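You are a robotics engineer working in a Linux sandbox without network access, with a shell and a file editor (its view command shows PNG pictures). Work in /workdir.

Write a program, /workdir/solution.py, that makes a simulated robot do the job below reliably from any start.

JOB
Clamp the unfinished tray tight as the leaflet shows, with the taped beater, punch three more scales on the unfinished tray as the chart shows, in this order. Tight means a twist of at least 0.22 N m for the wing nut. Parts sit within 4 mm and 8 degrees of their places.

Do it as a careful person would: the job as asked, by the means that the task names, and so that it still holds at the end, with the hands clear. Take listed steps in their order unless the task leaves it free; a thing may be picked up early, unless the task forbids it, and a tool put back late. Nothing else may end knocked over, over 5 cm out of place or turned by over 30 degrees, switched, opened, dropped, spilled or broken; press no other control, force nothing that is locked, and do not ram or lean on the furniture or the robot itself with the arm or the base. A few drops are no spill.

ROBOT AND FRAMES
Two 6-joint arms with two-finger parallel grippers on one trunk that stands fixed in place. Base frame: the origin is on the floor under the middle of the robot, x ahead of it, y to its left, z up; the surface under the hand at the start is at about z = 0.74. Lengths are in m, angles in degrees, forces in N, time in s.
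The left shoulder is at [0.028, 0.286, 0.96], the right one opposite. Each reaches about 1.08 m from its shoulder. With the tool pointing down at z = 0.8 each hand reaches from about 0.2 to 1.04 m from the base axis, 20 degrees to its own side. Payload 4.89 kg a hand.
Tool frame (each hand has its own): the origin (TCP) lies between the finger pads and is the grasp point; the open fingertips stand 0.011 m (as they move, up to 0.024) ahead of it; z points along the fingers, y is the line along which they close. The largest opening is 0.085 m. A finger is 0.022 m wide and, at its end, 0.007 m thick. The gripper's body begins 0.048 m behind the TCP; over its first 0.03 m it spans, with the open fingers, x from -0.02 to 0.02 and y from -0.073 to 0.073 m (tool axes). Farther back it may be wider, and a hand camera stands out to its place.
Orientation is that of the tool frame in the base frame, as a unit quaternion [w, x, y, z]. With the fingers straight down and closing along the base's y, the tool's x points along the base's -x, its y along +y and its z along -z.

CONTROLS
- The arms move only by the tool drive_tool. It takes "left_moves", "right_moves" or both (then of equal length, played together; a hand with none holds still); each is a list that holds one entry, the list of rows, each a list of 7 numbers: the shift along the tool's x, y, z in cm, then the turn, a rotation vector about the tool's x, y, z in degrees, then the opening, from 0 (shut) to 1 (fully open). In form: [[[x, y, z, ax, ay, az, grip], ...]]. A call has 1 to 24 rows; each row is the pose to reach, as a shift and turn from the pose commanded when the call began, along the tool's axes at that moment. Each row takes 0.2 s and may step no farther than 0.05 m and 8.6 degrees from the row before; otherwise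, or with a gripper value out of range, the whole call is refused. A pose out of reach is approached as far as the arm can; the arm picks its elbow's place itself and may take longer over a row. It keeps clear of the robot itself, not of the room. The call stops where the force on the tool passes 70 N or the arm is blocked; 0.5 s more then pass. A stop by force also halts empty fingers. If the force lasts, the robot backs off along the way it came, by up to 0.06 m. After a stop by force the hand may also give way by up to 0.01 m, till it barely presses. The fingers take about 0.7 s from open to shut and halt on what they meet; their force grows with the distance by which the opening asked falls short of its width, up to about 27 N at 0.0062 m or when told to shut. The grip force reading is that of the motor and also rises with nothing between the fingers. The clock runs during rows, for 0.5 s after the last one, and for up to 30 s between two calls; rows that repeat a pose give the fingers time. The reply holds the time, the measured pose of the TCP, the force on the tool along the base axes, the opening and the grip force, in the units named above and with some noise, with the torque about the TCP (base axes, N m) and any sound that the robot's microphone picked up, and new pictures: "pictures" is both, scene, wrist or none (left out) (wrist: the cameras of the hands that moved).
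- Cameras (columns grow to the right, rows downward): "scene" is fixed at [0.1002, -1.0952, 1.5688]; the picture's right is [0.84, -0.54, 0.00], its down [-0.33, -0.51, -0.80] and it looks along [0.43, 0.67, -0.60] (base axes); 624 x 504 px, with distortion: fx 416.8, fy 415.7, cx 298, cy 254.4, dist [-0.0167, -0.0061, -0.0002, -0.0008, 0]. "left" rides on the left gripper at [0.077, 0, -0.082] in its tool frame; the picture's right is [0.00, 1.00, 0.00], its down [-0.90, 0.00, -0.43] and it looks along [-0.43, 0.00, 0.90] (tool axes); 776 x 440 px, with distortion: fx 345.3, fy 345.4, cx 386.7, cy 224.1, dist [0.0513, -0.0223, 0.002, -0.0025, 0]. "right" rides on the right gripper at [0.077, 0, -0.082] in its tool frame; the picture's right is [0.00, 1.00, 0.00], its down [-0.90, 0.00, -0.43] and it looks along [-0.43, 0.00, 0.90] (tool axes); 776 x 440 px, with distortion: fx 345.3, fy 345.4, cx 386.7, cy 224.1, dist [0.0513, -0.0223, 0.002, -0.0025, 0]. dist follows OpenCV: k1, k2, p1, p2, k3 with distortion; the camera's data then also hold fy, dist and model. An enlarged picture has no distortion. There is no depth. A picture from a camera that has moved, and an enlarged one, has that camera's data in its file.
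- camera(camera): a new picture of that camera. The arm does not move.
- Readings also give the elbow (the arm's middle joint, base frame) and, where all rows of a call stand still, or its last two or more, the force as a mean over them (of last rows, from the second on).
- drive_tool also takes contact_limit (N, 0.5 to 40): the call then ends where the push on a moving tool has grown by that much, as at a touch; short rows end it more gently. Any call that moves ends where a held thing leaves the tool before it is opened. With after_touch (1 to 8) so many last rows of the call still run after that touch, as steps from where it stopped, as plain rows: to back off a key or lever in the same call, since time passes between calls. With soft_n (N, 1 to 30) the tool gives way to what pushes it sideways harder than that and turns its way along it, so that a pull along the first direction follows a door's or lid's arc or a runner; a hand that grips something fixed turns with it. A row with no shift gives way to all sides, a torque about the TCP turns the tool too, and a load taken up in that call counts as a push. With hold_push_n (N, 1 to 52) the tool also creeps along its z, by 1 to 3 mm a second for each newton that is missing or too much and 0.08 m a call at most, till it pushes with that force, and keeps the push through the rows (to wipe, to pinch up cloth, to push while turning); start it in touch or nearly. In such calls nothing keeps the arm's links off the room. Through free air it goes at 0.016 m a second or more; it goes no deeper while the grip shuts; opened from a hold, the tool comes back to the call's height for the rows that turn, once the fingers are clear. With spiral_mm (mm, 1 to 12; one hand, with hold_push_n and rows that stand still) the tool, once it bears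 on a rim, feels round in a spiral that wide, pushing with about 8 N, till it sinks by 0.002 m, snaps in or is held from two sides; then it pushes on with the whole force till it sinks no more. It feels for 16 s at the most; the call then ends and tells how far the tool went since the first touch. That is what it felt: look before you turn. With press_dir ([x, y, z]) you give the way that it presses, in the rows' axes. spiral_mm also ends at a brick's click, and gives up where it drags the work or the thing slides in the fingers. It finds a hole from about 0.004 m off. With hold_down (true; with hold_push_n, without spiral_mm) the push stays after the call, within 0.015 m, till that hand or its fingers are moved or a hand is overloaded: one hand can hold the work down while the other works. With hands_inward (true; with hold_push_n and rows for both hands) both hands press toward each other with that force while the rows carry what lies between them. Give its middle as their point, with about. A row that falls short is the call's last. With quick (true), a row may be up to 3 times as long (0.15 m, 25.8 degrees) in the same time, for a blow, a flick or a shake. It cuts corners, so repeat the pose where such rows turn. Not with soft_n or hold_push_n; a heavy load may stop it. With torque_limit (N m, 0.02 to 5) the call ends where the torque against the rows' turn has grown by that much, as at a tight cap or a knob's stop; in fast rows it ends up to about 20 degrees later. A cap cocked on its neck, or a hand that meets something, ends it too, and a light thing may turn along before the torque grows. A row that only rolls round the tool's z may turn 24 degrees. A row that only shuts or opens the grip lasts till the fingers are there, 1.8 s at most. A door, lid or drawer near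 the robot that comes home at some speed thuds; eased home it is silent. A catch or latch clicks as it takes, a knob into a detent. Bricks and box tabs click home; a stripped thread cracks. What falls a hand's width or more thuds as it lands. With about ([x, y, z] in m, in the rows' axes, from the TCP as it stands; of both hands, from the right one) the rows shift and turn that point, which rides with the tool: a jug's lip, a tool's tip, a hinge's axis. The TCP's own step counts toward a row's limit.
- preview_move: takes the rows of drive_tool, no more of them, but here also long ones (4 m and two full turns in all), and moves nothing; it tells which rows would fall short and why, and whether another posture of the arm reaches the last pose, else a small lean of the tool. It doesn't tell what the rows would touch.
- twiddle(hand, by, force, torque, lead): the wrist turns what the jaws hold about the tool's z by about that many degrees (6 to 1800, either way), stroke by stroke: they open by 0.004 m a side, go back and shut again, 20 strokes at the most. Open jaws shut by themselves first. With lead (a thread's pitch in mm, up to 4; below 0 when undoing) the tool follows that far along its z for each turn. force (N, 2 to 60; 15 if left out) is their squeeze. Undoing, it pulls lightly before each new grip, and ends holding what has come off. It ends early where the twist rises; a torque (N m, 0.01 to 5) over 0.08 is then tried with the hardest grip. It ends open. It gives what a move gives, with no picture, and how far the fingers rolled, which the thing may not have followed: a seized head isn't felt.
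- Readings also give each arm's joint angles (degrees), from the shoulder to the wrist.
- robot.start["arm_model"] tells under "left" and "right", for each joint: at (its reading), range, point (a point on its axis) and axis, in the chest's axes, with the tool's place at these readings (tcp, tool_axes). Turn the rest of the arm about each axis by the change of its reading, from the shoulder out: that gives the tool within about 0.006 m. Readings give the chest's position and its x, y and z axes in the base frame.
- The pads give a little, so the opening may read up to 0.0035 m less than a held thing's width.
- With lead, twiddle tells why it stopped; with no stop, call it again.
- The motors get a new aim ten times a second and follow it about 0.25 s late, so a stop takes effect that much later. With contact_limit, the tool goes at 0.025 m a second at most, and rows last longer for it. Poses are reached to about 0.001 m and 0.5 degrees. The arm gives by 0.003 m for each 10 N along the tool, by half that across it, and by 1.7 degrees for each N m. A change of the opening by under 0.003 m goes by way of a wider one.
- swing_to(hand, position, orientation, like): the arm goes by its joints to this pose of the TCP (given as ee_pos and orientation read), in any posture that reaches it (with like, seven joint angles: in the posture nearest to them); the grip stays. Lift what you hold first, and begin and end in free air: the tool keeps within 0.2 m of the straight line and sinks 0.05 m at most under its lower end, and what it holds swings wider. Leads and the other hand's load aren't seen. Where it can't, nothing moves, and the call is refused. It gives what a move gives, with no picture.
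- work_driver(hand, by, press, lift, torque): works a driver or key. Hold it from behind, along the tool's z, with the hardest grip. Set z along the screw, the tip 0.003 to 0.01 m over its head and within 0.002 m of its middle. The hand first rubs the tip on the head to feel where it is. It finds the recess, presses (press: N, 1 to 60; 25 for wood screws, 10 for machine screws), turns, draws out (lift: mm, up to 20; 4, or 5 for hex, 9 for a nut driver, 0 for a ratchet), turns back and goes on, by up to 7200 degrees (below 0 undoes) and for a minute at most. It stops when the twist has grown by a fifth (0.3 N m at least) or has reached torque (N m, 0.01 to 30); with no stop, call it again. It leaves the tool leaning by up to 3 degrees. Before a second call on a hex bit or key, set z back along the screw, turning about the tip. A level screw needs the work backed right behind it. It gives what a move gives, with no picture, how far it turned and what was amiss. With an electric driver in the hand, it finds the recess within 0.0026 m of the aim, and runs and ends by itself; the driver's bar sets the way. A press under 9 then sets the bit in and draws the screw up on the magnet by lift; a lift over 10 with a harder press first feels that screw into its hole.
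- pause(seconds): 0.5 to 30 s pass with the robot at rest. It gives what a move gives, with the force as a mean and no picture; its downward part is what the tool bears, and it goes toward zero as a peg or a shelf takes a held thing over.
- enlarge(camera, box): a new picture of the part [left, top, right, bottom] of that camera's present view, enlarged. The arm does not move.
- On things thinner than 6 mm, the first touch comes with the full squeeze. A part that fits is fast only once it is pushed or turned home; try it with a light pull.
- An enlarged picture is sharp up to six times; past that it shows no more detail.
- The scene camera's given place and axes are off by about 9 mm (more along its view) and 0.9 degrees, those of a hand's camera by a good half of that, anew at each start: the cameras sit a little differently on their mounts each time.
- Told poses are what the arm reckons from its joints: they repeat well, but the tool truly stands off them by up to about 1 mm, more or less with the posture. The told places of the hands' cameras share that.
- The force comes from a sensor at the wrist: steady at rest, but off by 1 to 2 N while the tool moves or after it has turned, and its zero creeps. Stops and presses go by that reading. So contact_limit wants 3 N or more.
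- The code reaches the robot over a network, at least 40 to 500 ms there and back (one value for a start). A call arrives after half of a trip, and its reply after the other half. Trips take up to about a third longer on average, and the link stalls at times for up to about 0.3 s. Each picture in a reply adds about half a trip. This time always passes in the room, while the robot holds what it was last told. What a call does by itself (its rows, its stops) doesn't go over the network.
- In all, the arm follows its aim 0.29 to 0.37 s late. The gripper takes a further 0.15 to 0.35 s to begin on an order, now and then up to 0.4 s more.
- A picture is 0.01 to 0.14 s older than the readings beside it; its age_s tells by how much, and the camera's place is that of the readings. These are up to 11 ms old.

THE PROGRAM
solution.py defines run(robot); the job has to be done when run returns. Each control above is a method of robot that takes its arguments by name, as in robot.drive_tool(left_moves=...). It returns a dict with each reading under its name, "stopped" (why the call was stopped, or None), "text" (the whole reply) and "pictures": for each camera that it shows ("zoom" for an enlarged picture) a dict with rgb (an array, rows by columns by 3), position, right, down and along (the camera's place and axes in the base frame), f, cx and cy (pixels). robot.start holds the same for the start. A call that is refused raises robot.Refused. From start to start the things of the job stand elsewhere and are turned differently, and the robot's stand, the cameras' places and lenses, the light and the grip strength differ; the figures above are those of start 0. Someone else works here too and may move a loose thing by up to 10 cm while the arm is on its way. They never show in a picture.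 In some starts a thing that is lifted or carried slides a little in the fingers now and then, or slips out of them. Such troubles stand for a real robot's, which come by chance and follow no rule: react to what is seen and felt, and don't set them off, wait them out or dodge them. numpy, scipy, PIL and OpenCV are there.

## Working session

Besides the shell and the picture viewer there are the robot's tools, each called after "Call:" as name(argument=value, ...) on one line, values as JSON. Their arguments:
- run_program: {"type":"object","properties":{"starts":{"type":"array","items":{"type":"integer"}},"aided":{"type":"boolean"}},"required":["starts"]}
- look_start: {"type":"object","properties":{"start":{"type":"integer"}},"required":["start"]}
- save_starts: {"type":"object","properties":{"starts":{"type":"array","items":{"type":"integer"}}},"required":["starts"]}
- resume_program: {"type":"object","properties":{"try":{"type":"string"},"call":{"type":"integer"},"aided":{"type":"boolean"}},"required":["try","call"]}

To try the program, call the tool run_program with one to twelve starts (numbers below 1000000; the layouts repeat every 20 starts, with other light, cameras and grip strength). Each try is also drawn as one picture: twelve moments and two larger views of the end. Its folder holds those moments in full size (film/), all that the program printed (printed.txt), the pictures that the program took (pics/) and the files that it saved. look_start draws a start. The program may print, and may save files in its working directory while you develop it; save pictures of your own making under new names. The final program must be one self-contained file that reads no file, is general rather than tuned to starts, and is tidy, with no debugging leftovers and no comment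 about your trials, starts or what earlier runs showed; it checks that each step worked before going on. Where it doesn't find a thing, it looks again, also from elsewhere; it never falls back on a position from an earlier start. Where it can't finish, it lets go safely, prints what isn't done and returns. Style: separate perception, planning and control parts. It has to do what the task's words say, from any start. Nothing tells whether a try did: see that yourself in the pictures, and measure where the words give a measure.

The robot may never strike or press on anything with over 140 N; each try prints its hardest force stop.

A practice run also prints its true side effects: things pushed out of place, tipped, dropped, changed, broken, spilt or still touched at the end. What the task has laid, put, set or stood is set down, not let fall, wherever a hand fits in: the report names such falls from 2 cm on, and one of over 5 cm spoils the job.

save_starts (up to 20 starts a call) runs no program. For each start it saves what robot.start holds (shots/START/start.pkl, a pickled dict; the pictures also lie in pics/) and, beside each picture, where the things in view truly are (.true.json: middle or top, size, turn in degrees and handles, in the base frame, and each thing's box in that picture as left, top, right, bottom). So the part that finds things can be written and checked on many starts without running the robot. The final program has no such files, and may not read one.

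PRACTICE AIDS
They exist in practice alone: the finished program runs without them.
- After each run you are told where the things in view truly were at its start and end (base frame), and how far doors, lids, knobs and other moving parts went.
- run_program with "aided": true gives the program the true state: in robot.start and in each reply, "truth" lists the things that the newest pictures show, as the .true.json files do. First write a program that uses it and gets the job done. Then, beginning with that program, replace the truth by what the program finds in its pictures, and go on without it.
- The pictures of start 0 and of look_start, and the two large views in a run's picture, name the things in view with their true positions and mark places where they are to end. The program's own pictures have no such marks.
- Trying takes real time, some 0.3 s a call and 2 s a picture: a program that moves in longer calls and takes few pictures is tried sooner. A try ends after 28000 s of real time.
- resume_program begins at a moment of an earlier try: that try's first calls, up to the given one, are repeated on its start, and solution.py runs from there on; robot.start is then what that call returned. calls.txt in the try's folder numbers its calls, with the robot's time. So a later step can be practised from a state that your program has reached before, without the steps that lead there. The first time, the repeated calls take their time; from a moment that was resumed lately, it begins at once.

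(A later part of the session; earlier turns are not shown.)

```bash
cd /workdir; cat dev/cal0.py; cat dev/cal2.py; tail -80 solution.py
```

```text
import sys; sys.path.insert(0,'/workdir/dev')
from base0 import *
from scipy.optimize import least_squares
import itertools,time
np.set_printoptions(precision=4,suppress=True,linewidth=150)
class V:
    def __init__(s,pic,m=np.zeros(6),useee=False):
        s.rgb=pic['rgb']; s.K=np.array([[pic['f'],0,pic['cx']],[0,pic.get('fy',pic['f']),pic['cy']],[0,0,1.]]); s.dist=np.array(pic.get('dist',np.zeros(5)),float)
        R=np.array([pic['right'],pic['down'],pic['along']]).T; u,_,vt=np.linalg.svd(R); s.R0=u@vt; s.p0=np.array(pic['position'])
        if useee: s.p0=pic['ee'][0]+pic['ee'][1]@CAM
        s.set(m)
    def set(s,m):
        s.R=s.R0@Rot.from_rotvec(m[3:6]).as_matrix(); s.p=s.p0+s.R0@m[:3]
    def proj(s,P):
        P=np.asarray(P,float); c=(P-s.p)@s.R; z=np.maximum(c[...,2],1e-3); x=c[...,0]/z;y=c[...,1]/z
        r2=np.minimum(x*x+y*y,2.5);k1,k2,p1,p2,_=s.dist; g=1+k1*r2+k2*r2*r2
        return np.stack([(x*g+2*p1*x*y+p2*(r2+2*x*x))*s.K[0,0]+s.K[0,2],(y*g+p1*(r2+2*y*y)+2*p2*x*y)*s.K[1,1]+s.K[1,2]],-1)
    def cam(s,uv):
        n=cv2.undistortPoints(np.asarray(uv,float).reshape(-1,1,2),s.K,s.dist).reshape(-1,2); return np.c_[n,np.ones(len(n))]
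    def hit(s,uv,z):
        d=s.cam(uv)@s.R.T; return s.p+d*((z-s.p[2])/d[:,2])[:,None]
    def ortho(s,x0,x1,y0,y1,z,res):
        X,Y=np.meshgrid(np.arange(x1,x0,-res),np.arange(y1,y0,-res),indexing='ij')
        Z=z(X,Y) if callable(z) else X*0+z
        P=np.stack([X,Y,Z],-1)
        uv=s.proj(P).astype(np.float32)
        return cv2.remap(s.rgb,uv[...,0],uv[...,1],cv2.INTER_CUBIC),uv,P
def calib(pics,y0,y1,useee=False,extra=False,verbose=True):
    vs=[V(p,useee=useee) for p in pics]; O=[]
    for v in vs:
        im,uv,P=v.ortho(0.2,1.0,y0,y1,0.74,0.0012)
        ok=(uv[...,0]>4)&(uv[...,0]<771)&(uv[...,1]>4)&(uv[...,1]<435)&~((uv[...,1]>268)&(abs(uv[...,0]-388)>85))
        g=np.log(cv2.cvtColor(im,cv2.COLOR_RGB2GRAY).astype(np.float32)+10); g=cv2.GaussianBlur(g,(0,0),1.0)-cv2.GaussianBlur(g,(0,0),8)
        g=np.clip(128+g*500,0,255).astype(np.uint8)
        ok=cv2.erode(ok.astype(np.uint8),np.ones((31,31)))
        O.append((g,ok,uv,P))
    M=[]
    for i,j in itertools.combinations(range(len(vs)),2):
        ok=O[i][1]&O[j][1]
        a=cv2.goodFeaturesToTrack(O[i][0],250,0.001,14,mask=ok,blockSize=9)
        if a is None: continue
        b,st,err=cv2.calcOpticalFlowPyrLK(O[i][0],O[j][0],a,None,winSize=(25,25),maxLevel=2)
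        a=a[:,0];b=b[:,0]
        ncc=np.array([cv2.matchTemplate(cv2.getRectSubPix(O[i][0],(25,25),tuple(map(float,p))),cv2.getRectSubPix(O[j][0],(25,25),tuple(map(float,q))),cv2.TM_CCOEFF_NORMED)[0,0] for p,q in zip(a,b)])
        k=(st[:,0]>0)&(ncc>0.8)
        if k.sum()<3: continue
        W=lambda p:np.c_[1.0-p[:,1]*0.0012,y1-p[:,0]*0.0012,np.full(len(p),0.74)]
        M.append((i,j,vs[i].cam(vs[i].proj(W(a[k]))),vs[j].cam(vs[j].proj(W(b[k])))))
    def res(x):
        for v in vs: v.set(x)
        o=[]
        for i,j,a,b in M:
            P=[]
            for v,c in((vs[i],a),(vs[j],b)):
                if extra: c=c*[1+x[7],1+x[7],1]+[x[8],x[9],0]
                d=c@v.R.T; P.append(v.p+d*((0.74+x[6]-v.p[2])/d[:,2])[:,None])
            o.append((P[0]-P[1])[:,:2].ravel())
        return np.concatenate(o)*1000
    x=np.zeros(10 if extra else 7)
    for fs in(3,1,0.4):
        x=least_squares(res,x,loss='cauchy',f_scale=fs,x_scale=0.001).x
    r=res(x)
    if verbose: print('n',len(r)//2,'med',np.median(abs(r)).round(3),'in',(abs(r)<1).mean().round(2),'t mm',x[:3]*1000,'rot deg',np.degrees(x[3:6]),'dz',(x[6]*1000).round(2),x[7:])
    return x
if __name__=='__main__':
  for s in(8,2,5,11):
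    d=pickle.load(open(f'/workdir/runs/006_start{s}/cal.pkl','rb'))
    for h,y0,y1 in(('right',-1.1,0.1),('left',-0.8,0.3)):
        pics=[d[f'{h}{i}'] for i in range(7)]
        print(s,h)
        calib(pics,y0,y1); calib(pics,y0,y1,True); calib(pics,y0,y1,False,True)
from cal0 import *
def tracks(pics,y0,y1):
    vs=[V(p) for p in pics]; O=[]
    for v in vs:
        im,uv,P=v.ortho(0.2,1.0,y0,y1,0.74,0.0012)
        ok=(uv[...,0]>4)&(uv[...,0]<771)&(uv[...,1]>4)&(uv[...,1]<435)&~((uv[...,1]>268)&(abs(uv[...,0]-388)>85))
        g=np.log(cv2.cvtColor(im,cv2.COLOR_RGB2GRAY).astype(np.float32)+10); g=cv2.GaussianBlur(g,(0,0),1.0)-cv2.GaussianBlur(g,(0,0),6)
        g/=np.sqrt(cv2.GaussianBlur(g*g,(0,0),10))+0.005
        g=np.clip(128+g*35,0,255).astype(np.uint8)
        ok=cv2.erode(ok.astype(np.uint8),np.ones((31,31)))
        O.append((g,ok,uv,P))
    C=[];Wt=[]
    W=lambda p:np.c_[1.0-p[:,1]*0.0012,y1-p[:,0]*0.0012,np.full(len(p),0.74)]
    for i in range(len(vs)):
        a=cv2.goodFeaturesToTrack(O[i][0],150,0.001,20,mask=O[i][1],blockSize=11)
        c=np.zeros((len(a),len(vs),3));w=np.zeros((len(a),len(vs)))
        for j in range(len(vs)):
            b,st,err=cv2.calcOpticalFlowPyrLK(O[i][0],O[j][0],a,None,winSize=(25,25),maxLevel=2)
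            ncc=np.array([cv2.matchTemplate(cv2.getRectSubPix(O[i][0],(25,25),tuple(map(float,p))),cv2.getRectSubPix(O[j][0],(25,25),tuple(map(float,q))),cv2.TM_CCOEFF_NORMED)[0,0] for p,q in zip(a[:,0],b[:,0])])
            ins=cv2.remap(O[j][1],b[...,0],b[...,1],0)[:,0]
            w[:,j]=(st[:,0]>0)&(ncc>0.8)&(ins>0); c[:,j]=vs[j].cam(vs[j].proj(W(b[:,0])))
        k=w.sum(1)>=3; C.append(c[k]);Wt.append(w[k])
    return np.concatenate(C),np.concatenate(Wt)
def solve(pics,C,Wt,useee,intr,perview,ret=False):
      vs=[V(p,useee=useee) for p in pics]; n=len(vs)
      def res(x,raw=False):
        for k,v in enumerate(vs):
            v.set(x); e=x[13+6*k:19+6*k]; v.p=v.p+e[:3]; v.R=Rot.from_rotvec(e[3:]).as_matrix()@v.R
        r2=np.minimum((C[...,:2]**2).sum(-1)[...,None],3)
        c=C*(1+(x[7]+x[10]*r2+x[11]*r2*r2)*[1,1,0]+[0,x[12],0])+[x[8],x[9],0]
        D=np.einsum('vij,nvj->nvi',np.array([v.R for v in vs]),c); D/=np.linalg.norm(D,axis=-1,keepdims=True)
        p=np.array([v.p for v in vs])
        A=(np.eye(3)-D[...,None]*D[...,None,:])*Wt[...,None,None]
        X=np.linalg.solve(A.sum(1)+1e-9*np.eye(3),np.einsum('nvij,vj->ni',A,p)[...,None])[...,0]
        r=np.einsum('nvij,nvj->nvi',A,X[:,None]-p)[Wt>0]*1000
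        if raw: return np.linalg.norm(r,axis=1),X
        q=np.linalg.norm(r,axis=1,keepdims=True)+1e-9
        r=r/q*np.sqrt(np.log1p((q/fs)**2))*fs/0.15
        e=x[13:].reshape(-1,6)
        return np.r_[r.ravel(),(e[:,:3]/0.0005).ravel()*3,(e[:,3:]/0.001).ravel()*3]
      x=np.zeros(13+6*n); act=np.r_[[1]*6,0,[intr]*6,[perview]*6*n]>0
      def f(y):
          x[act]=y; return res(x)
      for fs in(2,0.25): x[act]=least_squares(f,x[act].copy(),x_scale=0.001,max_nfev=15).x
      r,X=res(x,True); z=X[:,2]; t=abs(z-0.74)<0.008
      pl=least_squares(lambda a:(np.c_[X[t,:2]-X[t,:2].mean(0),np.ones(t.sum())]@a-z[t])*1000,[0,0,.74],loss='cauchy').x
      bz=np.median(z[abs(z-0.768)<0.008]) if (abs(z-0.768)<0.008).any() else 0
      e=x[13:].reshape(-1,6)
      print(int(useee),intr,perview,len(C),'med %.3f'%np.median(r),'t',(x[:3]*1000).round(1),'rot',np.degrees(x[3:6]).round(2),'plane',pl,'bz %.4f'%bz,x[7:13] if intr else '',(e[:,:3].std(0)*1000).round(2) if perview else '',np.degrees(e[:,3:].std(0)).round(3) if perview else '')
      return x
if __name__=='__main__':
 for s in(8,2,5,11):
    d=pickle.load(open(f'/workdir/runs/006_start{s}/cal.pkl','rb'))
    pics=[d[f'right{i}'] for i in range(7)]
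    C,Wt=tracks(pics,-1.1,0.1); print(s)
    for a in((0,0,0),(1,0,0),(0,0,1),(1,0,1),(1,1,1)): solve(pics,C,Wt,*a)
    L.move(L.p+Z*.05,step=.01); L.move(L.p+Z*.1)
    B=np.array([.455,-.131,0]); az=-131.6; T=B+hd(az)*.091+Z*.7973
    L.move(*at(az,T+Z*.16)); L.move(*at(az,T+Z*.09),hold=1); L.say('hover'); g.truth('punch','tray',cam='left')
    return g,L,A,B
def level(A):
    p=np.array([.62,-.5,.98]); A.move(p,att(140)); p[2]=.85; A.move(p); p[2]=.7645; A.move(p,step=.015,hold=1); p[2]=.98; A.move(p)
def swing(A,p,yaw,path):
    # path: (height of TCP over contact, head-up pitch deg)
    ps=[(p+Z*h,att(yaw,a)) for h,a in path]
    A.move(*ps[0],hold=1); A.raw(A.rows(ps[1:]),quick=True)
KEYS=[(0.6315,0.296),(0.5276,0.188),(0.5264,0.1935),(0.5814,0.2682),(0.6128,0.2019),(0.5415,0.1457),(0.5213,0.2061),(0.5373,0.157),(0.5951,0.167),(0.5261,0.1937),(0.5066,0.2405),(0.616,0.2714)]
ZS=[1.0382,1.0362,1.1359,1.0864,1.0636,1.115,1.0522,1.0594,1.1118,1.0873,1.1226,1.1115]
def index(robot): return int(np.argmin(np.linalg.norm(np.c_[KEYS,ZS]-robot.start['left_ee_pos'],axis=1)))
def prep(robot):
    g=Rig(robot); L=Arm(g,'left'); A=Arm(g,'right')
    B=np.array([.4553,-.13,0]); L.move([.35,.55,1.1],DOWN); A.grip=.88
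    for k in range(4):
        A.grip=.88
        for h in(.87,.81):
            pad,_=get(g,'pad'); A.move(pad+[0,-.066,h],DOWN)
        pad,_=get(g,'pad'); A.move(pad+[0,-.066,.8]); A.move(pad+[0,-.066,.76],DOWN,hold=1); A.jaw(0)
        if not A.move(pad+[0,-.066,.85],DOWN): break
    A.move(B+[0,-.066,.85],DOWN); A.move(B+[0,-.066,.794],DOWN,step=.01)
    A.jaw(.07); A.move(B+[0,-.066,.95])
    az=160; R=att(az+90+180,51,az+180); A.grip=.42
    for k in range(3):
        A.grip=.42
        for h in(.1,0,0):
            tr,yaw=get(g,'tray'); gp=tr+hd(az)*.150+Z*.775; A.move(gp-R[:,2]*.06+Z*h,R)
        A.move(gp,R,step=.01,hold=1); A.jaw(0)
        if not A.move(gp+Z*.2,R,step=.02): break
    R=rot(Z,-20)@R; az-=20
    A.move(B+hd(az)*.152+Z*.975,R,step=.03); A.move(B+hd(az)*.152+Z*.84,R,step=.02,hold=1); c,_=get(g,'tray',cam='right')
    A.move(np.r_[(A.p+B-c)[:2],.8195],R,step=.005); A.jaw(.03); A.move(A.p-R[:,2]*.06);A.move(A.p+Z*.15); A.move([.5,-.1,1.05],DOWN)
    return g,L,A,B
def take_beater(g,A,off):
    for k in range(4):
        A.grip=.9
        for h in(1,.82,.81):
            c,y=get(g,'beater'); gp=c+hd(y)*off; A.move(gp+Z*h,att(y))
        A.move(gp+Z*.765,step=.02,hold=1); A.jaw(0)
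        if not A.move(gp+Z*1.0,step=.02): break
    A.move([.55,-.5,1.0],att(0),step=.03,astep=5)
def take_punch(g,L):
    P=np.array([.640,.03,.808])
    L.grip=.4; p,R=at(-45,P,.05); L.move(p+Z*.1,R); L.move(p,R); L.move(*at(-45,P),step=.01,hold=1); L.jaw(0)
    L.play([at(h,P+Z*.004) for h in np.linspace(-45,-90,10)]+[at(-90,P+Z*.001)]); L.jaw(.03)
    L.play([at(h,P) for h in np.linspace(-90,-45,8)]); L.jaw(0)
    L.move(L.p+Z*.05,step=.01); L.move(L.p+Z*.1)
def place(g,L,T):
    T=np.r_[T,.795]; L.move(*at(-90,T+Z*.16)); L.move(*at(-90,T+Z*.09),hold=1); L.move(L.p-Z*.044,step=.002,contact_limit=3); L.move(L.p-Z*.001)
    return T
def see(g,L,T,n): L.move(L.p+Z*.02,hold=1); L.shot(n,T,3); g.save()

def tr(g,name,cam):
    return [(t['centre'],t['yaw'],t['tilt']) for t in g.r.camera(camera=cam)['truth'] if name in t['name']]
def regrip(g,A,off):
    p=np.array([.6,-.58,1]); A.move(p,att(0)); p[2]=.85; A.move(p); A.move(np.r_[p[:2],.765],step=.015); A.jaw(.08); c,y=get(g,'beater',cam='right'); A.move(c+hd(y)*off+Z*.766,att(y),hold=1); A.jaw(0); A.move(A.p+Z*.28,step=.035)
def blow(g,A,p,path,yaw=0):
    ps=[(p+Z*h,att(yaw,a)) for h,a in path]
    A.move(*ps[0],hold=1); t=g.last['time_s']; st=A.raw(A.rows(ps[1:]),quick=True); dt=g.last['time_s']-t-.9-.2*(len(ps)-1)
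    ex=[l for l in g.last['text'].split('\n') if l.startswith(('heard','stops so'))]
    A.move(p+Z*.1,att(yaw)); return f"dt{dt:.1f} {(st or '')[60:140]} {ex} {tr(g,'beater','right')}"
def run(robot):
    g=Rig(robot); L=Arm(g,'left'); A=Arm(g,'right'); L.move([.35,.55,1.1],DOWN)
    take_beater(g,A,-.02); take_punch(g,L); d=.1
    for k,(ov,pitch,N) in enumerate([(.085,0,1),(.1,0,1),(.09,22,1),(.085,0,3),(.09,22,2),(.07,0,4)]):
        T=place(g,L,[.4-.015*(k%3),-.18+.012*(k//3)])
        for n in range(N):
            q=T+[0,.002,.121]
            A.move(q+[0,0,.14],DOWN); A.move(q+[.1,0,.1]); A.move(q+[.1,0,0],step=.025); A.move(q+[.1,0,.04]); A.move(q+[-d,0,.1],hold=1)
            (c,y,t),=tr(g,'beater','right'); (q,_,tp),=tr(g,'punch','left')
            if L.w<.005 or A.w<.04: return
            p=A.p+np.r_[q[:2],q[2]+.048+.015]-(c+hd(y)*(-.02+d))
            ps=[(p+Z*(h-ov),att(0,(h-ov)/.148*pitch,0)) for h in(.295,.148,0,.147)]
            A.move(*ps[0],step=.03,hold=1); t0=g.last['time_s']; st=A.raw(A.rows(ps[1:]),quick=True); dt=g.last['time_s']-t0
            if st: print(st[:120])
            A.move(p+Z*.1,DOWN)
            print((ov,pitch),round(dt,1),t,tp,p,tr(g,'beater','right'),tr(g,'punch','left'),L.F)
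        see(g,L,T,f'{ov} {pitch} {N}')
```

View /workdir/start0/pics/000_scene.png

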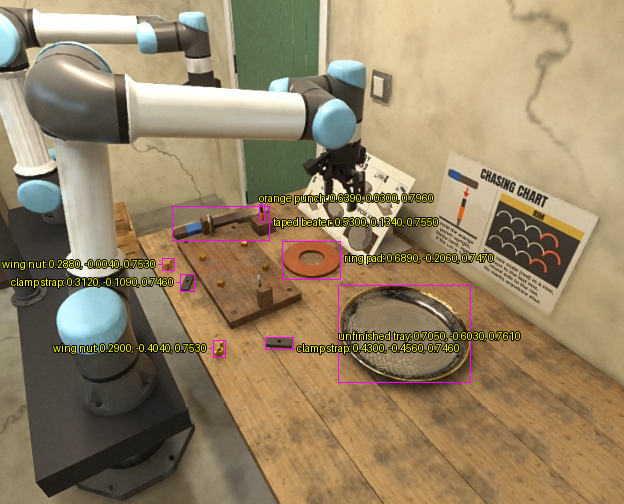

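View /workdir/start0/pics/000_right.png

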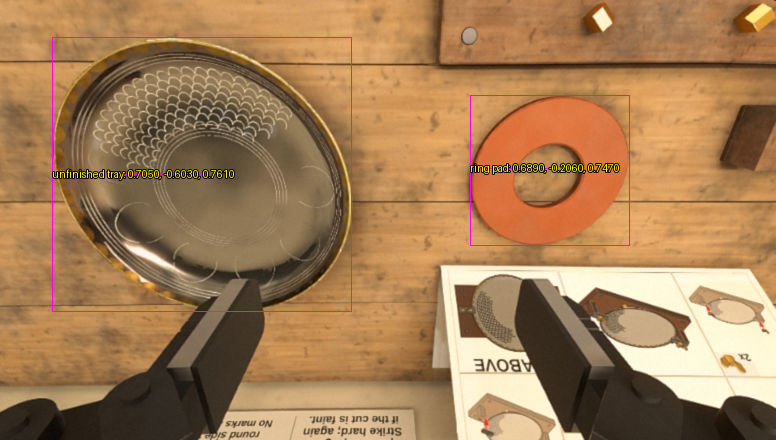

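```bash
cd /workdir; ls view runs/004_start*/pics | head -80; cat dev/base0.py; cat dev/truths.py; python dev/truths.py | head -150; cat shots/8/pics/000_scene.true.json | head -60
```

```text
runs/004_start0/pics:
000_left.json
000_left.png
000_right.json
000_right.png
000_scene.json
000_scene.png
002_right.json
002_right.png
003_zoom.json
003_zoom.png
005_right.json
005_right.png
006_zoom.json
006_zoom.png

runs/004_start1/pics:
000_left.json
000_left.png
000_right.json
000_right.png
000_scene.json
000_scene.png
002_right.json
002_right.png
003_zoom.json
003_zoom.png
006_right.json
006_right.png
007_zoom.json
007_zoom.png

runs/004_start2/pics:
000_left.json
000_left.png
000_right.json
000_right.png
000_scene.json
000_scene.png
002_right.json
002_right.png
003_zoom.json
003_zoom.png
006_right.json
006_right.png
007_zoom.json
007_zoom.png

runs/004_start3/pics:
000_left.json
000_left.png
000_right.json
000_right.png
000_scene.json
000_scene.png
002_right.json
002_right.png
003_zoom.json
003_zoom.png
006_right.json
006_right.png
007_zoom.json
007_zoom.png

runs/004_start5/pics:
000_left.json
000_left.png
000_right.json
000_right.png
000_scene.json
000_scene.png
002_right.json
002_right.png
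003_zoom.json
003_zoom.png
006_right.json
006_right.png
007_zoom.json
007_zoom.png

import numpy as np, cv2, pickle
from scipy.spatial.transform import Rotation as Rot
def Rz(a): return Rot.from_euler('z',a,degrees=True).as_matrix()
def Ry(a): return Rot.from_euler('y',a,degrees=True).as_matrix()
def Rx(a): return Rot.from_euler('x',a,degrees=True).as_matrix()
DOWN=np.diag([-1.,1,-1])
def q2R(q): return Rot.from_quat([q[1],q[2],q[3],q[0]]).as_matrix()
def R2q(R):
    q=Rot.from_matrix(R).as_quat(); return [float(q[3]),float(q[0]),float(q[1]),float(q[2])]
CAM=np.array([0.077,0,-0.082])
class B:
    def __init__(s,robot):
        s.r=robot; s.last=robot.start; s.grip={h:min(1,robot.start[h+'_width']/0.085) for h in('left','right')}
    def pose(s,h): return np.array(s.last[h+'_ee_pos']),q2R(s.last[h+'_orientation'])
    def move(s,h,p=None,R=None,grip=None,step=0.045,astep=8,hold=0,**kw):
        p0,R0=s.pose(h)
        p=p0 if p is None else np.array(p,float); R=R0 if R is None else R
        if grip is not None: s.grip[h]=grip
        while True:
            p0,R0=s.pose(h)
            d=R0.T@(p-p0); w=Rot.from_matrix(R0.T@R).as_rotvec(degrees=True)
            n=max(1,int(np.ceil(max(np.linalg.norm(d)/step,np.linalg.norm(w)/astep))))
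            m=min(n,24-hold)
            rows=[[*(d*100*(i+1)/n),*(w*(i+1)/n),s.grip[h]] for i in range(m)]
            rows+= [rows[-1]]*hold
            s.last=s.r.drive_tool(**{h+'_moves':[[[float(x) for x in r] for r in rows]]},**kw)
            if s.last['stopped']: print('STOP',s.last['stopped'])
            if m==n or s.last['stopped']: return s.last
    def look(s,h,target,dist,yaw=0,pitch=0):
        # pitch: camera axis angle from straight down toward +x (after yaw)
        R=Rz(yaw)@Ry(-(pitch-25.5))@DOWN
        along=R@np.array([-0.431,0,0.902])
        c=np.array(target)-along*dist
        return s.move(h,c-R@CAM,R)
    def zoom(s,h,cx,cy,k):
        w,hh=776/k/2,440/k/2
        cx=min(max(cx,w),776-w); cy=min(max(cy,hh),440-hh)
        return s.r.enlarge(camera=h,box=[int(cx-w),int(cy-hh),int(cx+w),int(cy+hh)])
def proj(pic,P):
    d=np.array(P)-pic['position']; z=d@pic['along']
    return pic['cx']+pic['f']*(d@pic['right'])/z, pic['cy']+pic['f']*(d@pic['down'])/z
import json,glob,pickle
for s in range(20):
    th={}
    for c in ['scene','left','right']:
        for t in json.load(open(f'shots/{s}/pics/000_{c}.true.json'))['things']:
            th[(t['name'],str(t.get('centre')))]=t
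    d=pickle.load(open(f'shots/{s}/start.pkl','rb'))
    print('==',s,d['left_ee_pos'],d['right_ee_pos'],d['pictures']['scene']['position'],d['pictures']['left']['f'],d['pictures']['scene']['f'])
    o=''
    for k,t in sorted(th.items()):
        if 'size' in t and t['name']!='clamping leaflet':
            o+=f" {t['name'].split()[-1]}({t['centre'][0]},{t['centre'][1]},{int(t['yaw'])})"
        else: print(t)
    if s>5: print(o)
== 0 [0.5351, 0.1683, 1.1111] [0.6358, -0.4001, 1.0738] [ 0.1002 -1.0952  1.5688] 345.3 416.8
== 1 [0.4699, 0.0681, 1.1303] [0.5441, -0.3976, 1.1028] [ 0.2697 -1.1242  1.7184] 345.3 418.3
== 2 [0.5958, 0.3527, 1.0947] [0.6274, -0.2107, 1.0907] [ 0.1942 -1.3988  1.7348] 345.3 584.6
== 3 [0.5604, 0.0073, 1.0376] [0.5247, -0.4432, 1.1181] [ 0.1019 -1.5014  1.6413] 345.3 562.4
== 4 [0.5376, 0.159, 1.0735] [0.4982, -0.2566, 1.0892] [-0.0734 -1.0708  1.5754] 345.3 491.7
== 5 [0.5403, 0.1491, 1.055] [0.56, -0.3279, 1.0397] [ 0.1024 -1.0716  1.6568] 345.3 496.5
== 6 [0.6173, 0.338, 1.092] [0.626, -0.125, 1.0598] [-0.0439 -1.011   1.5264] 345.3 409.2
{'name': 'clamping leaflet', 'centre': [0.841, -0.055, 0.873], 'size': [0.42, 0.193, 0.265], 'yaw': -92.0, 'tilt': 0, 'foot_top_z': [0.74, 1.005], 'box': [233, 221, 670, 453]}
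{'name': 'light switch rocker', 'centre': [0.984, 0.0, 1.193], 'handles': [[0.984, 0.0, 1.173]], 'moves': 'turns', 'axis': [0.0, -1.0, 0.0], 'pivot': [0.985, 0.0, 1.193], 'now': 7.0, 'shut_open': [-7.0, 7.0]}
 strap(0.256,-0.152,-132) strap(0.266,0.054,89) punch(0.589,0.08,0) pad(0.611,-0.135,-169) beater(0.392,0.229,-1) tray(0.606,-0.553,-1) nut(0.241,0.139,-39) nut(0.36,-0.362,-7)
== 7 [0.5424, 0.2577, 1.079] [0.5447, -0.1312, 1.1166] [0.044  0.4536 2.0901] 345.3 547.6
 strap(0.281,-0.15,-34) strap(0.291,0.023,-90) punch(0.639,0.08,0) pad(0.677,-0.089,-70) beater(0.521,0.182,-14) tray(0.629,-0.572,-153) nut(0.296,0.118,125) nut(0.373,-0.381,102)
== 8 [0.5226, 0.2021, 1.1131] [0.6616, -0.3456, 1.1047] [ 0.2773 -1.0573  1.6956] 345.3 463.1
{'name': 'clamping leaflet', 'centre': [0.914, -0.184, 0.873], 'size': [0.42, 0.193, 0.265], 'yaw': -90.0, 'tilt': 0, 'foot_top_z': [0.74, 1.005], 'box': [346, 242, 739, 452]}
 strap(0.304,-0.046,-41) strap(0.349,-0.402,-36) punch(0.639,0.03,0) pad(0.694,-0.155,-172) beater(0.524,0.15,-8) tray(0.729,-0.612,-92) nut(0.294,0.052,45) nut(0.454,-0.404,147)
== 9 [0.4717, 0.0494, 1.1345] [0.6222, -0.4389, 1.0577] [0.1178 0.4914 2.0525] 345.3 576.6
 strap(0.425,-0.388,179) strap(0.518,-0.408,141) punch(0.739,0.03,0) pad(0.772,-0.169,14) beater(0.644,0.138,168) tray(0.792,-0.557,-144) nut(0.379,-0.334,161) nut(0.393,-0.144,-111)
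== 10 [0.5576, 0.0532, 1.0448] [0.44, -0.4325, 1.04] [0.1363 0.4296 2.0637] 345.3 558.6
 strap(0.284,-0.293,-18) strap(0.285,-0.216,39) punch(0.639,-0.07,0) pad(0.688,-0.345,-95) beater(0.477,0.047,-5) tray(0.75,-0.693,-165) nut(0.309,-0.132,91) nut(0.372,-0.528,5)
== 11 [0.4746, -0.0007, 1.1116] [0.5665, -0.5522, 1.1315] [0.1922 0.2077 1.7913] 345.3 392.1
 strap(0.303,-0.264,93) strap(0.327,-0.508,165) punch(0.639,-0.07,0) pad(0.668,-0.36,142) beater(0.515,0.047,5) tray(0.578,-0.804,-59) nut(0.29,0.014,82) nut(0.434,-0.53,174)
== 12 [0.5793, 0.2085, 1.1297] [0.5834, -0.2372, 1.0555] [ 0.0439 -0.978   1.5907] 345.3 486.5
 strap(0.407,-0.107,129) strap(0.409,-0.212,165) punch(0.739,0.08,0) pad(0.794,-0.092,-71) beater(0.663,0.21,1) tray(0.866,-0.556,-145) nut(0.391,-0.301,-14) nut(0.406,0.024,84)
== 13 [0.6069, 0.2336, 1.0802] [0.584, -0.3257, 1.1019] [ 0.1346 -1.1223  1.5519] 345.3 452.1
 strap(0.283,-0.02,38) strap(0.307,-0.37,32) punch(0.639,0.03,0) pad(0.698,-0.252,85) beater(0.43,0.19,178) tray(0.759,-0.577,-81) nut(0.295,0.118,107) nut(0.43,-0.437,95)
== 14 [0.5601, 0.0248, 1.03] [0.513, -0.3992, 1.0662] [ 0.0714 -0.1645  2.3064] 345.3 506.6
 strap(0.291,-0.046,-162) strap(0.307,-0.41,107) punch(0.639,-0.02,0) pad(0.68,-0.271,-95) beater(0.515,0.104,-7) tray(0.677,-0.66,170) nut(0.288,-0.32,14) nut(0.304,-0.218,148)
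== 15 [0.5538, 0.086, 1.1161] [0.5836, -0.3045, 1.0346] [ 0.2215 -1.1455  1.5532] 345.3 419.8
 strap(0.353,0.012,111) strap(0.366,-0.421,-88) punch(0.689,0.03,0) pad(0.724,-0.178,-34) beater(0.535,0.145,4) tray(0.606,-0.655,80) nut(0.34,-0.217,131) nut(0.346,-0.302,109)
== 16 [0.688, 0.2801, 1.035] [0.5479, -0.2567, 1.0617] [0.1987 0.3671 1.8673] 345.3 509.0
 strap(0.31,-0.085,-94) strap(0.422,-0.41,159) punch(0.639,0.03,0) pad(0.692,-0.113,-177) beater(0.444,0.165,-3) tray(0.774,-0.603,120) nut(0.289,-0.012,-147) nut(0.496,-0.401,-121)
== 17 [0.5915, 0.1954, 1.0767] [0.523, -0.2013, 1.0979] [0.1607 0.5326 2.114 ] 345.3 623.6
 strap(0.289,-0.04,-95) strap(0.302,-0.15,137) punch(0.639,0.03,0) pad(0.659,-0.17,76) beater(0.437,0.153,-166) tray(0.669,-0.603,179) nut(0.285,0.049,34) nut(0.351,-0.382,60)
== 18 [0.5311, 0.1792, 1.1178] [0.5613, -0.196, 1.0679] [ 0.1241 -1.0624  1.5237] 345.3 424.2
 strap(0.334,0.08,-134) strap(0.377,-0.367,129) punch(0.689,0.08,0) pad(0.721,-0.067,-32) beater(0.584,0.199,-2) tray(0.635,-0.498,79) nut(0.331,-0.197,5) nut(0.343,-0.141,-134)
== 19 [0.6055, 0.2913, 1.0314] [0.5294, -0.1848, 1.1127] [ 0.1958 -1.1048  1.5527] 345.3 473.2
 strap(0.298,-0.11,13) strap(0.3,-0.286,-101) punch(0.639,0.08,0) pad(0.681,-0.113,81) beater(0.529,0.193,1) tray(0.662,-0.554,-57) nut(0.281,0.14,16) nut(0.309,-0.389,135)
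{"time_s": 0.0, "things": [{"name": "ring pad", "centre": [0.694, -0.155, 0.747], "size": [0.183, 0.183, 0.014], "yaw": -172.0, "tilt": 0, "foot_top_z": [0.74, 0.754], "box": [241, 213, 303, 258]}, {"name": "unfinished tray", "centre": [0.729, -0.612, 0.761], "size": [0.322, 0.322, 0.042], "yaw": -92.0, "tilt": 0, "foot_top_z": [0.74, 0.782], "box": [306, 283, 444, 400]}, {"name": "clamp strap", "centre": [0.304, -0.046, 0.746], "size": [0.066, 0.024, 0.012], "yaw": -41.0, "tilt": 0, "foot_top_z": [0.74, 0.752], "box": [119, 253, 145, 265]}, {"name": "clamp strap", "centre": [0.349, -0.402, 0.746], "size": [0.066, 0.024, 0.012], "yaw": -36.0, "tilt": 0, "foot_top_z": [0.74, 0.752], "box": [178, 339, 207, 352]}, {"name": "wing nut", "centre": [0.294, 0.052, 0.753], "size": [0.046, 0.021, 0.026], "yaw": 45.0, "tilt": 0, "foot_top_z": [0.74, 0.766], "box": [113, 229, 124, 242]}, {"name": "wing nut", "centre": [0.454, -0.404, 0.753], "size": [0.046, 0.021, 0.026], "yaw": 147.0, "tilt": 0, "foot_top_z": [0.74, 0.766], "box": [223, 323, 241, 333]}, {"name": "taped beater", "centre": [0.524, 0.15, 0.755], "size": [0.358, 0.047, 0.03], "yaw": -8.0, "tilt": 0, "foot_top_z": [0.74, 0.77], "box": [124, 176, 236, 213]}, {"name": "orange punch", "centre": [0.639, 0.03, 0.796], "size": [0.013, 0.013, 0.096], "yaw": 0.0, "tilt": 2, "foot_top_z": [0.748, 0.844], "box": [224, 179, 231, 196]}, {"name": "clamping leaflet", "centre": [0.914, -0.184, 0.873], "size": [0.42, 0.193, 0.265], "yaw": -90.0, "tilt": 0, "foot_top_z": [0.74, 1.005], "box": [280, 106, 411, 272]}]}
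```

```bash
cd /workdir; cat dev/m.py dev/pk.py dev/pm.py; ls view; ls runs | head -60; python dev/m.py view/out.png 2 n runs/004_start0/pics/003_zoom.png runs/004_start0/pics/006_zoom.png runs/004_start1/pics/003_zoom.png runs/004_start1/pics/007_zoom.png
```

```text
# montage: m.py out cols rot files...
import sys,cv2,numpy as np
out,cols,rot=sys.argv[1],int(sys.argv[2]),sys.argv[3]
ims=[cv2.imread(f) for f in sys.argv[4:]]
if rot=='r': ims=[i[::-1,::-1] for i in ims]
H=max(i.shape[0] for i in ims);W=max(i.shape[1] for i in ims)
ims=[cv2.copyMakeBorder(np.ascontiguousarray(i),0,H-i.shape[0],0,W-i.shape[1],0) for i in ims]
while len(ims)%cols: ims.append(ims[0]*0)
m=np.vstack([np.hstack(ims[i:i+cols]) for i in range(0,len(ims),cols)])
if m.shape[1]>1600: m=cv2.resize(m,None,fx=1600/m.shape[1],fy=1600/m.shape[1],interpolation=cv2.INTER_AREA)
cv2.imwrite('view/'+out+'.png',m)
# pk.py pkl out cols names...
import sys,cv2,numpy as np,pickle
d=pickle.load(open(sys.argv[1],'rb'));out,cols=sys.argv[2],int(sys.argv[3])
names=sys.argv[4:] or list(d)
ims=[]
for n in names:
    i=np.ascontiguousarray(d[n]['rgb'][::-1,::-1,::-1]) if d[n]['rgb'].shape[0]<480 else np.ascontiguousarray(d[n]['rgb'][...,::-1])
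    cv2.putText(i,n,(5,20),0,0.6,(0,255,0),2); ims.append(i)
H=max(i.shape[0] for i in ims);W=max(i.shape[1] for i in ims)
ims=[cv2.copyMakeBorder(i,0,H-i.shape[0],0,W-i.shape[1],0) for i in ims]
while len(ims)%cols: ims.append(ims[0]*0)
m=np.vstack([np.hstack(ims[i:i+cols]) for i in range(0,len(ims),cols)])
if m.shape[1]>1600: m=cv2.resize(m,None,fx=1600/m.shape[1],fy=1600/m.shape[1],interpolation=cv2.INTER_AREA)
cv2.imwrite('view/'+out+'.png',m)
# pm.py runprefix cols [scale] : montage of all o.pkl pictures of a multi-start run
import sys,cv2,numpy as np,pickle,glob
ims=[];cols=int(sys.argv[2]); sel=sys.argv[3:]
for f in sorted(glob.glob(f'runs/{sys.argv[1]}_*/o.pkl'),key=lambda s:int(s.split('start')[1].split('/')[0])):
    for n,p in pickle.load(open(f,'rb')).items():
        if not isinstance(p,dict) or 'rgb' not in p or (sel and not any(s in n for s in sel)): continue
        i=np.ascontiguousarray(p['rgb'][::-1,::-1,::-1] if p['rgb'].shape[0]<480 else p['rgb'][...,::-1])
        cv2.putText(i,f.split('start')[1].split('/')[0]+': '+n,(5,35),0,1.2,(0,255,0),3); ims.append(cv2.resize(i,(1600//cols,int(1600/cols*.571)),interpolation=cv2.INTER_AREA))
while len(ims)%cols: ims.append(ims[0]*0)
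cv2.imwrite('view/o.png',np.vstack([np.hstack(ims[i:i+cols]) for i in range(0,len(ims),cols)]))
a.png
b.png
c.png
o.png
scenes0.png
scenes1.png
scenes2.png
scenes3.png
002_start4
003_start8
004_start0
004_start1
004_start2
004_start3
004_start5
004_start8
005_start8
006_start11
006_start2
006_start5
006_start8
007_start8
008_start8
009_start8
010_start8
011_start8
012_start8
013_start8
014_start8
015_start8
016_start8
017_start8
018_start8
019_start8
020_start8
021_start8
022_start8
023_start8
024_start8
025_start8
026_start8
027_start8
028_start8
029_start8
031_start108
031_start128
031_start148
031_start168
031_start188
031_start208
031_start228
031_start248
031_start28
031_start48
031_start68
031_start88
032_start108
032_start128
032_start28
032_start48
032_start68
032_start88
033_start108
033_start128
033_start148
033_start168
033_start188
033_start208
```

```bash
cd /workdir; python dev/m.py a 2 r runs/004_start0/pics/003_zoom.png runs/004_start0/pics/006_zoom.png runs/004_start1/pics/003_zoom.png runs/004_start1/pics/007_zoom.png runs/004_start2/pics/003_zoom.png runs/004_start2/pics/007_zoom.png
```

```text
(no output)
```

View /workdir/view/a.png

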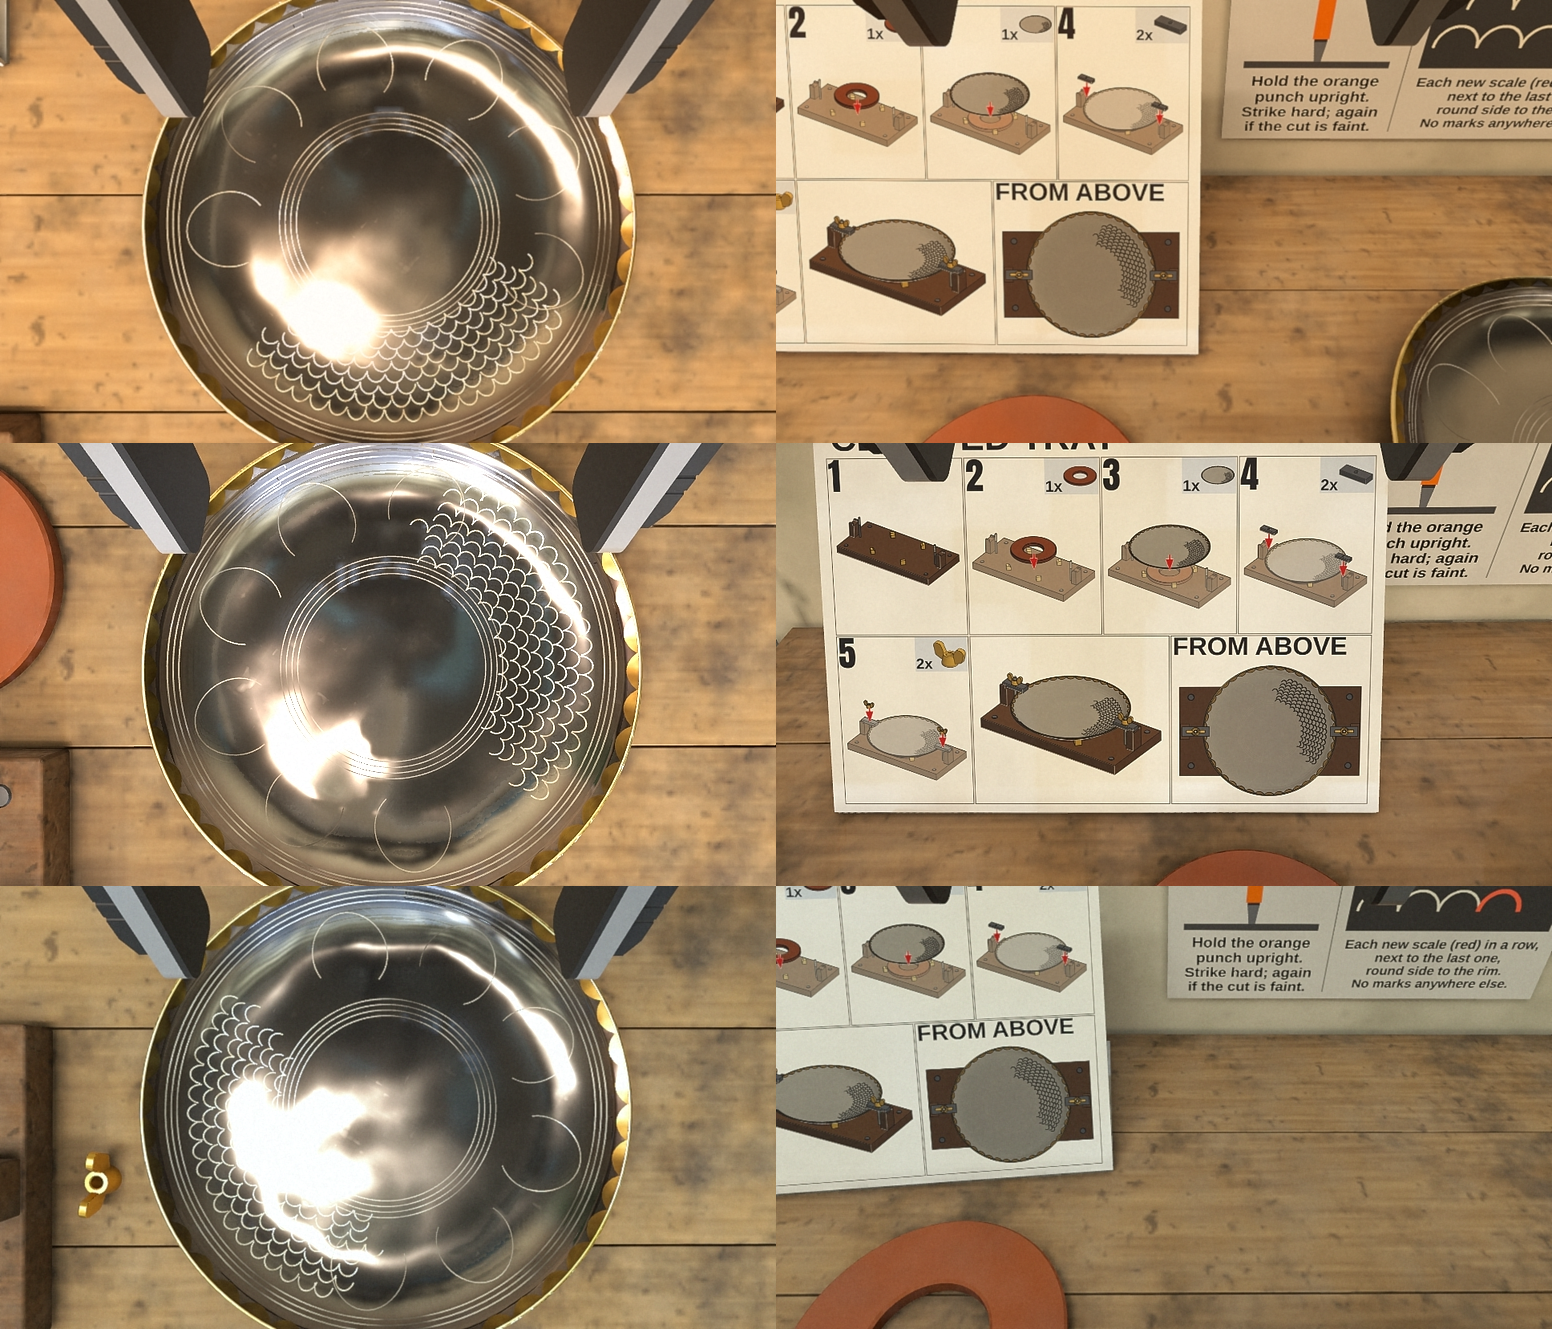

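```bash
cd /workdir; python -c "
import pickle,numpy as np
np.set_printoptions(precision=5,suppress=True,linewidth=150)
d=pickle.load(open('shots/8/start.pkl','rb'))
for k,v in d.items():
    if k not in('pictures','arm_model','text'): print(k,v)
for h in('left','right'):
    print(h,d['arm_model'][h])
print({k:v for k,v in d['pictures']['right'].items() if k!='rgb'})
for s in range(0,20,3):
    d=pickle.load(open(f'shots/{s}/start.pkl','rb')); print(d['chest position'],d['arm_model']['right']['joints'][0] if 'joints' in d['arm_model']['right'] else '')
"; cat runs/036_start8/calls.txt | head -5; ls runs/036_start8; nproc; free -g
```

```text
stopped None
time_s 0.0
left_ee_pos [0.5226, 0.2021, 1.1131]
left_orientation [0.0, 0.0, 1.0, 0.0]
left_ft_force [0.0, 0.0, 0.0]
left_ft_torque [0.0, 0.0, 0.0]
left_width 0.0853
left_grip_force 0.0
left_joint angles [10.0, 0.4, 0.0, 94.0, 94.4, 90.0, 10.0]
left_elbow [0.0621, 0.413, 1.3851]
right_ee_pos [0.6616, -0.3456, 1.1047]
right_orientation [0.0, 0.0, 1.0, 0.0]
right_ft_force [0.0, 0.0, 0.0]
right_ft_torque [0.0, 0.0, 0.0]
right_width 0.0853
right_grip_force 0.1
right_joint angles [-5.7, 13.6, 0.0, 80.2, 93.9, 90.0, -5.7]
right_elbow [0.1601, -0.4232, 1.373]
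chest position [-0.0001, 0.0, 0.9599]
chest axes [[1.0, 0.0, 0.0], [0.0, 1.0, 0.0], [0.0, 0.0, 1.0]]
left {'at': [10.03, 0.38, 0.0, 93.97, 94.37, 89.99, 10.01], 'range': [[-170.0, 170.0], [-95.0, 112.0], [0.0, 0.0], [2.0, 164.0], [-66.0, 273.0], [-170.0, 170.0], [-175.0, 175.0]], 'point': [[0.06, 0.42, 0.0], [0.036, 0.2841, 0.0], [0.036, 0.2841, 0.0], [0.0616, 0.4126, 0.425], [0.4465, 0.3445, 0.3952], [0.4243, 0.2195, 0.3952], [0.5228, 0.202, 0.2952]], 'axis': [[0.0, 0.0, -1.0], [0.1742, 0.9847, 0.0], [0.0, 0.0, 0.0], [0.1742, 0.9847, 0.0], [-0.1742, -0.9847, 0.0], [0.9847, -0.1742, 0.0002], [-0.0001, 0.0002, 1.0]], 'slides': [False, False, False, False, False, False, False], 'tcp': [0.5228, 0.202, 0.1532], 'tool_axes': [[-1.0, 0.0004, -0.0001], [0.0004, 1.0, -0.0002], [0.0001, -0.0002, -1.0]]}
right {'at': [-5.7, 13.61, 0.0, 80.25, 93.88, 90.0, -5.66], 'range': [[-170.0, 170.0], [-95.0, 112.0], [0.0, 0.0], [2.0, 164.0], [-66.0, 273.0], [-170.0, 170.0], [-175.0, 175.0]], 'point': [[0.06, -0.42, 0.0], [0.0737, -0.2827, 0.0], [0.0737, -0.2827, 0.0], [0.1602, -0.423, 0.4131], [0.5494, -0.4618, 0.3867], [0.562, -0.3354, 0.3867], [0.6615, -0.3454, 0.2867]], 'axis': [[0.0, 0.0, 1.0], [0.0993, 0.9951, 0.0], [0.0, 0.0, 0.0], [0.0993, 0.9951, 0.0], [-0.0993, -0.9951, 0.0], [-0.9951, 0.0993, -0.0003], [0.0003, 0.0, -1.0]], 'slides': [False, False, False, False, False, False, False], 'tcp': [0.6616, -0.3454, 0.1446], 'tool_axes': [[-1.0, 0.0008, -0.0003], [0.0008, 1.0, 0.0], [0.0003, 0.0, -1.0]]}
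{'position': array([ 0.5845, -0.345 ,  1.1873]), 'right': array([-0.0001,  1.    , -0.0003]), 'down': array([0.9024, 0.0002, 0.431 ]), 'along': array([ 0.431 , -0.0002, -0.9024]), 'f': 345.3, 'cx': 386.7, 'cy': 224.1, 'fy': 345.4, 'dist': array([ 0.0513, -0.0223,  0.002 , -0.0025,  0.    ]), 'model': 'radial', 'age_s': 0.042}
[0.0001, 0.0001, 0.96] 
[0.0, 0.0001, 0.9601] 
[0.0001, 0.0001, 0.96] 
[0.0002, 0.0001, 0.9601] 
[0.0001, -0.0002, 0.9601] 
[-0.0, 0.0002, 0.96] 
[-0.0001, -0.0, 0.9601] 
1 2.4 s drive_tool
2 6.3 s drive_tool
3 8.6 s drive_tool
4 10.2 s drive_tool
5 12.1 s drive_tool
calls.txt
film
film.png
o.pkl
pics
printed.txt
solution.py
2
               total        used        free      shared  buff/cache   available
Mem:               3           0           3           0           0           3
Swap:              0           0           0
```

```bash
cd /workdir; tail -22 runs/006_start8/solution.py; echo; tail -45 runs/014_start8/solution.py; python -c "
import numpy as np
s=np.load('dev/scales8.npy'); print(s.shape); print(s[:5])"
```

```text
    return pic['cx']+pic['f']*(d@pic['right'])/z, pic['cy']+pic['f']*(d@pic['down'])/z
def run(robot):
    b=B(robot)
    out={}
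    def snap(name,h):
        r=robot.camera(camera=h); pic=r['pictures'][h]
        pic['ee']=b.pose(h); pic['joints']=b.last[h+'_joint angles']; out[name]=pic
    b.move('left',[0.40,0.45,1.15],DOWN)
    for h,c,other in(('right',np.array([0.55,-0.5,0.74]),None),('left',np.array([0.55,-0.1,0.74]),None)):
        for i,(d,dist,yaw,pitch) in enumerate([((0,0),0.5,0,0),((0.05,0),0.52,0,30),((0,-0.05),0.48,-80,25),((0,0),0.45,-80,0),((0,0.05),0.48,80,25),((0,0),0.45,80,0),((-0.05,0.1),0.45,0,-10)]):
            b.look(h,c+[*d,0],dist,yaw,pitch); 
            b.last=robot.pause(seconds=0.5)
            snap(f'{h}{i}',h)
        out[h+'_fo']=robot.enlarge(camera=h,box=[188,214,588,440])['pictures']['zoom']
        b.move(h,grip=0.3,hold=4); out[h+'_fm']=robot.enlarge(camera=h,box=[288,214,488,327])['pictures']['zoom']; out[h+'_fm']['w']=b.last[h+'_width']
        b.move(h,grip=0.0,hold=4); out[h+'_fc']=robot.enlarge(camera=h,box=[288,214,488,327])['pictures']['zoom']
        if h=='right': b.move('right',[0.40,-0.65,1.15],DOWN,grip=1)
    # side view of the left gripper
    b.move('left',[0.5,0.05,1.0],DOWN,grip=0.15)
    b.look('right',[0.48,0.05,1.08],0.36,90,70); snap('grip_side','right'); out['grip_side']['other']=b.pose('left')
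    out['grip_sidez']=b.zoom('right',388,224,2.5)['pictures']['zoom']
    pickle.dump(out,open('cal.pkl','wb'))

        p0,R0=s.p,s.R
        return [[float(x) for x in (*(R0.T@(p-p0)*100),*Rot.from_matrix(R0.T@R).as_rotvec(degrees=True),s.grip)] for p,R in poses]
    def raw(s,rows,**kw):
        s.g.last=s.g.r.drive_tool(**{s.h+'_moves':[[[float(x) for x in r] for r in rows]]},**kw); return s.g.last['stopped']
    def play(s,poses,**kw):
        for i in range(0,len(poses),22):
            if s.raw(s.rows(poses[i:i+22]),**kw):
                if not kw: s.say('STOP')
                return s.g.last['stopped']
    def move(s,p=None,R=None,step=0.04,astep=7,hold=0,**kw):
        a=split(s.h,s.p,s.R); b=split(s.h,s.p if p is None else np.array(p,float),s.R if R is None else R)
        n=max(1,int(np.ceil(max(np.linalg.norm((b-a)[:3])/step,np.linalg.norm((b-a)[3:])/astep))))
        w=np.ones(n) if n<2 or kw else np.r_[.33,.67,np.ones(n-2),.67,.33]
        t=np.cumsum(w)/w.sum()
        st=s.play([join(a+(b-a)*k) for k in list(t)+[1]*hold],**kw)
        if not st and not kw and np.linalg.norm(s.p-b[:3])>0.008: s.say('SHORT')
        return st
    def jaw(s,w): s.grip=min(1,w/.085); s.raw([[0]*6+[s.grip]])
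    def pause(s,t=0.5): s.g.last=s.g.r.pause(seconds=t)
    def look(s,target,dist,yaw=0,pitch=0):
        R=att(yaw,pitch-25.5); s.move(np.array(target)-R@[-0.431,0,0.902]*dist-R@CAM,R,hold=1)
    def shot(s,name,P,k):
        c=s.R.T@(np.array(P)-s.p)-CAM; z=c@[-.431,0,.902]; u=386.7+345.3*c[1]/z; v=224.1+345.3*(c@[-.902,0,-.431])/z
        w,hh=388/k,220/k; u=min(max(u,w),776-w); v=min(max(v,hh),440-hh)
        r=s.g.r.enlarge(camera=s.h,box=[int(u-w),int(v-hh),int(u+w),int(v+hh)]); pic=r['pictures']['zoom']; pic['ee']=(s.p,s.R); s.g.out[name]=pic
        return r
def get(g,name,near=None,cam='scene'):
    c=[t for t in g.r.camera(camera=cam)['truth'] if name in t['name']]
    if near is not None: c.sort(key=lambda t:np.linalg.norm(np.array(t['centre'][:2])-near[:2]))
    return np.r_[c[0]['centre'][:2],0],c[0]['yaw']
def run(robot):
    g=Rig(robot); L=Arm(g,'left'); Rr=Arm(g,'right')
    B=np.array([.4553,-.13,0])
    for A,side,lim in((Rr,-1,.5),(L,1,.5),(Rr,-1,1.6)):
        st=B+Y*.179*side
        A.grip=.028/.085; A.move(st+Z*.93,DOWN); _,y=get(g,'nut',st,A.h); y=wrap(y-40,180)+40
        A.move(st+Z*.93,att(y)); A.move(st+Z*.867,step=.004,contact_limit=5); A.say('down')
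        A.raw([[0,0,0,0,0,10*(i+1),A.grip] for i in range(2)]); A.pause(); t0=A.T[2]; o=[]
        for k in range(30):
            A.raw([[0,0,0,0,0,3,A.grip]]*3); o.append((round(split(A.h,A.p,A.R)[5].item(),1),round((A.T[2]-t0).item(),2),A.w,get(g,'nut',st,A.h)[1]))
            if 'sound' in g.last['text']: A.say('snd')
            if A.T[2]-t0>lim: break
        print(o); A.pause(2); A.say('hold'); A.shot(f'h{side}{lim}',A.p-Z*.02,2.2); A.raw([[0,0,0,0,0,-20,A.grip]]*3); A.say('back'); g.truth('nut','strap','tray',cam=A.h)
        A.move(A.p+Z*.1); A.move([.4,.45*side-.1,1.1],DOWN)
    g.save()
(136, 4)
[[  64.03593586 -111.28084255    6.17530717    0.27357826]
 [  64.18483425 -104.33489229    6.09932549    0.29839826]
 [  64.2224785   -98.57030626    5.98144646    0.30288151]
 [  64.16839836  -93.75848452    6.09846112    0.32450864]
 [  64.32615569  -68.39676549    5.99314525    0.25823602]]
```

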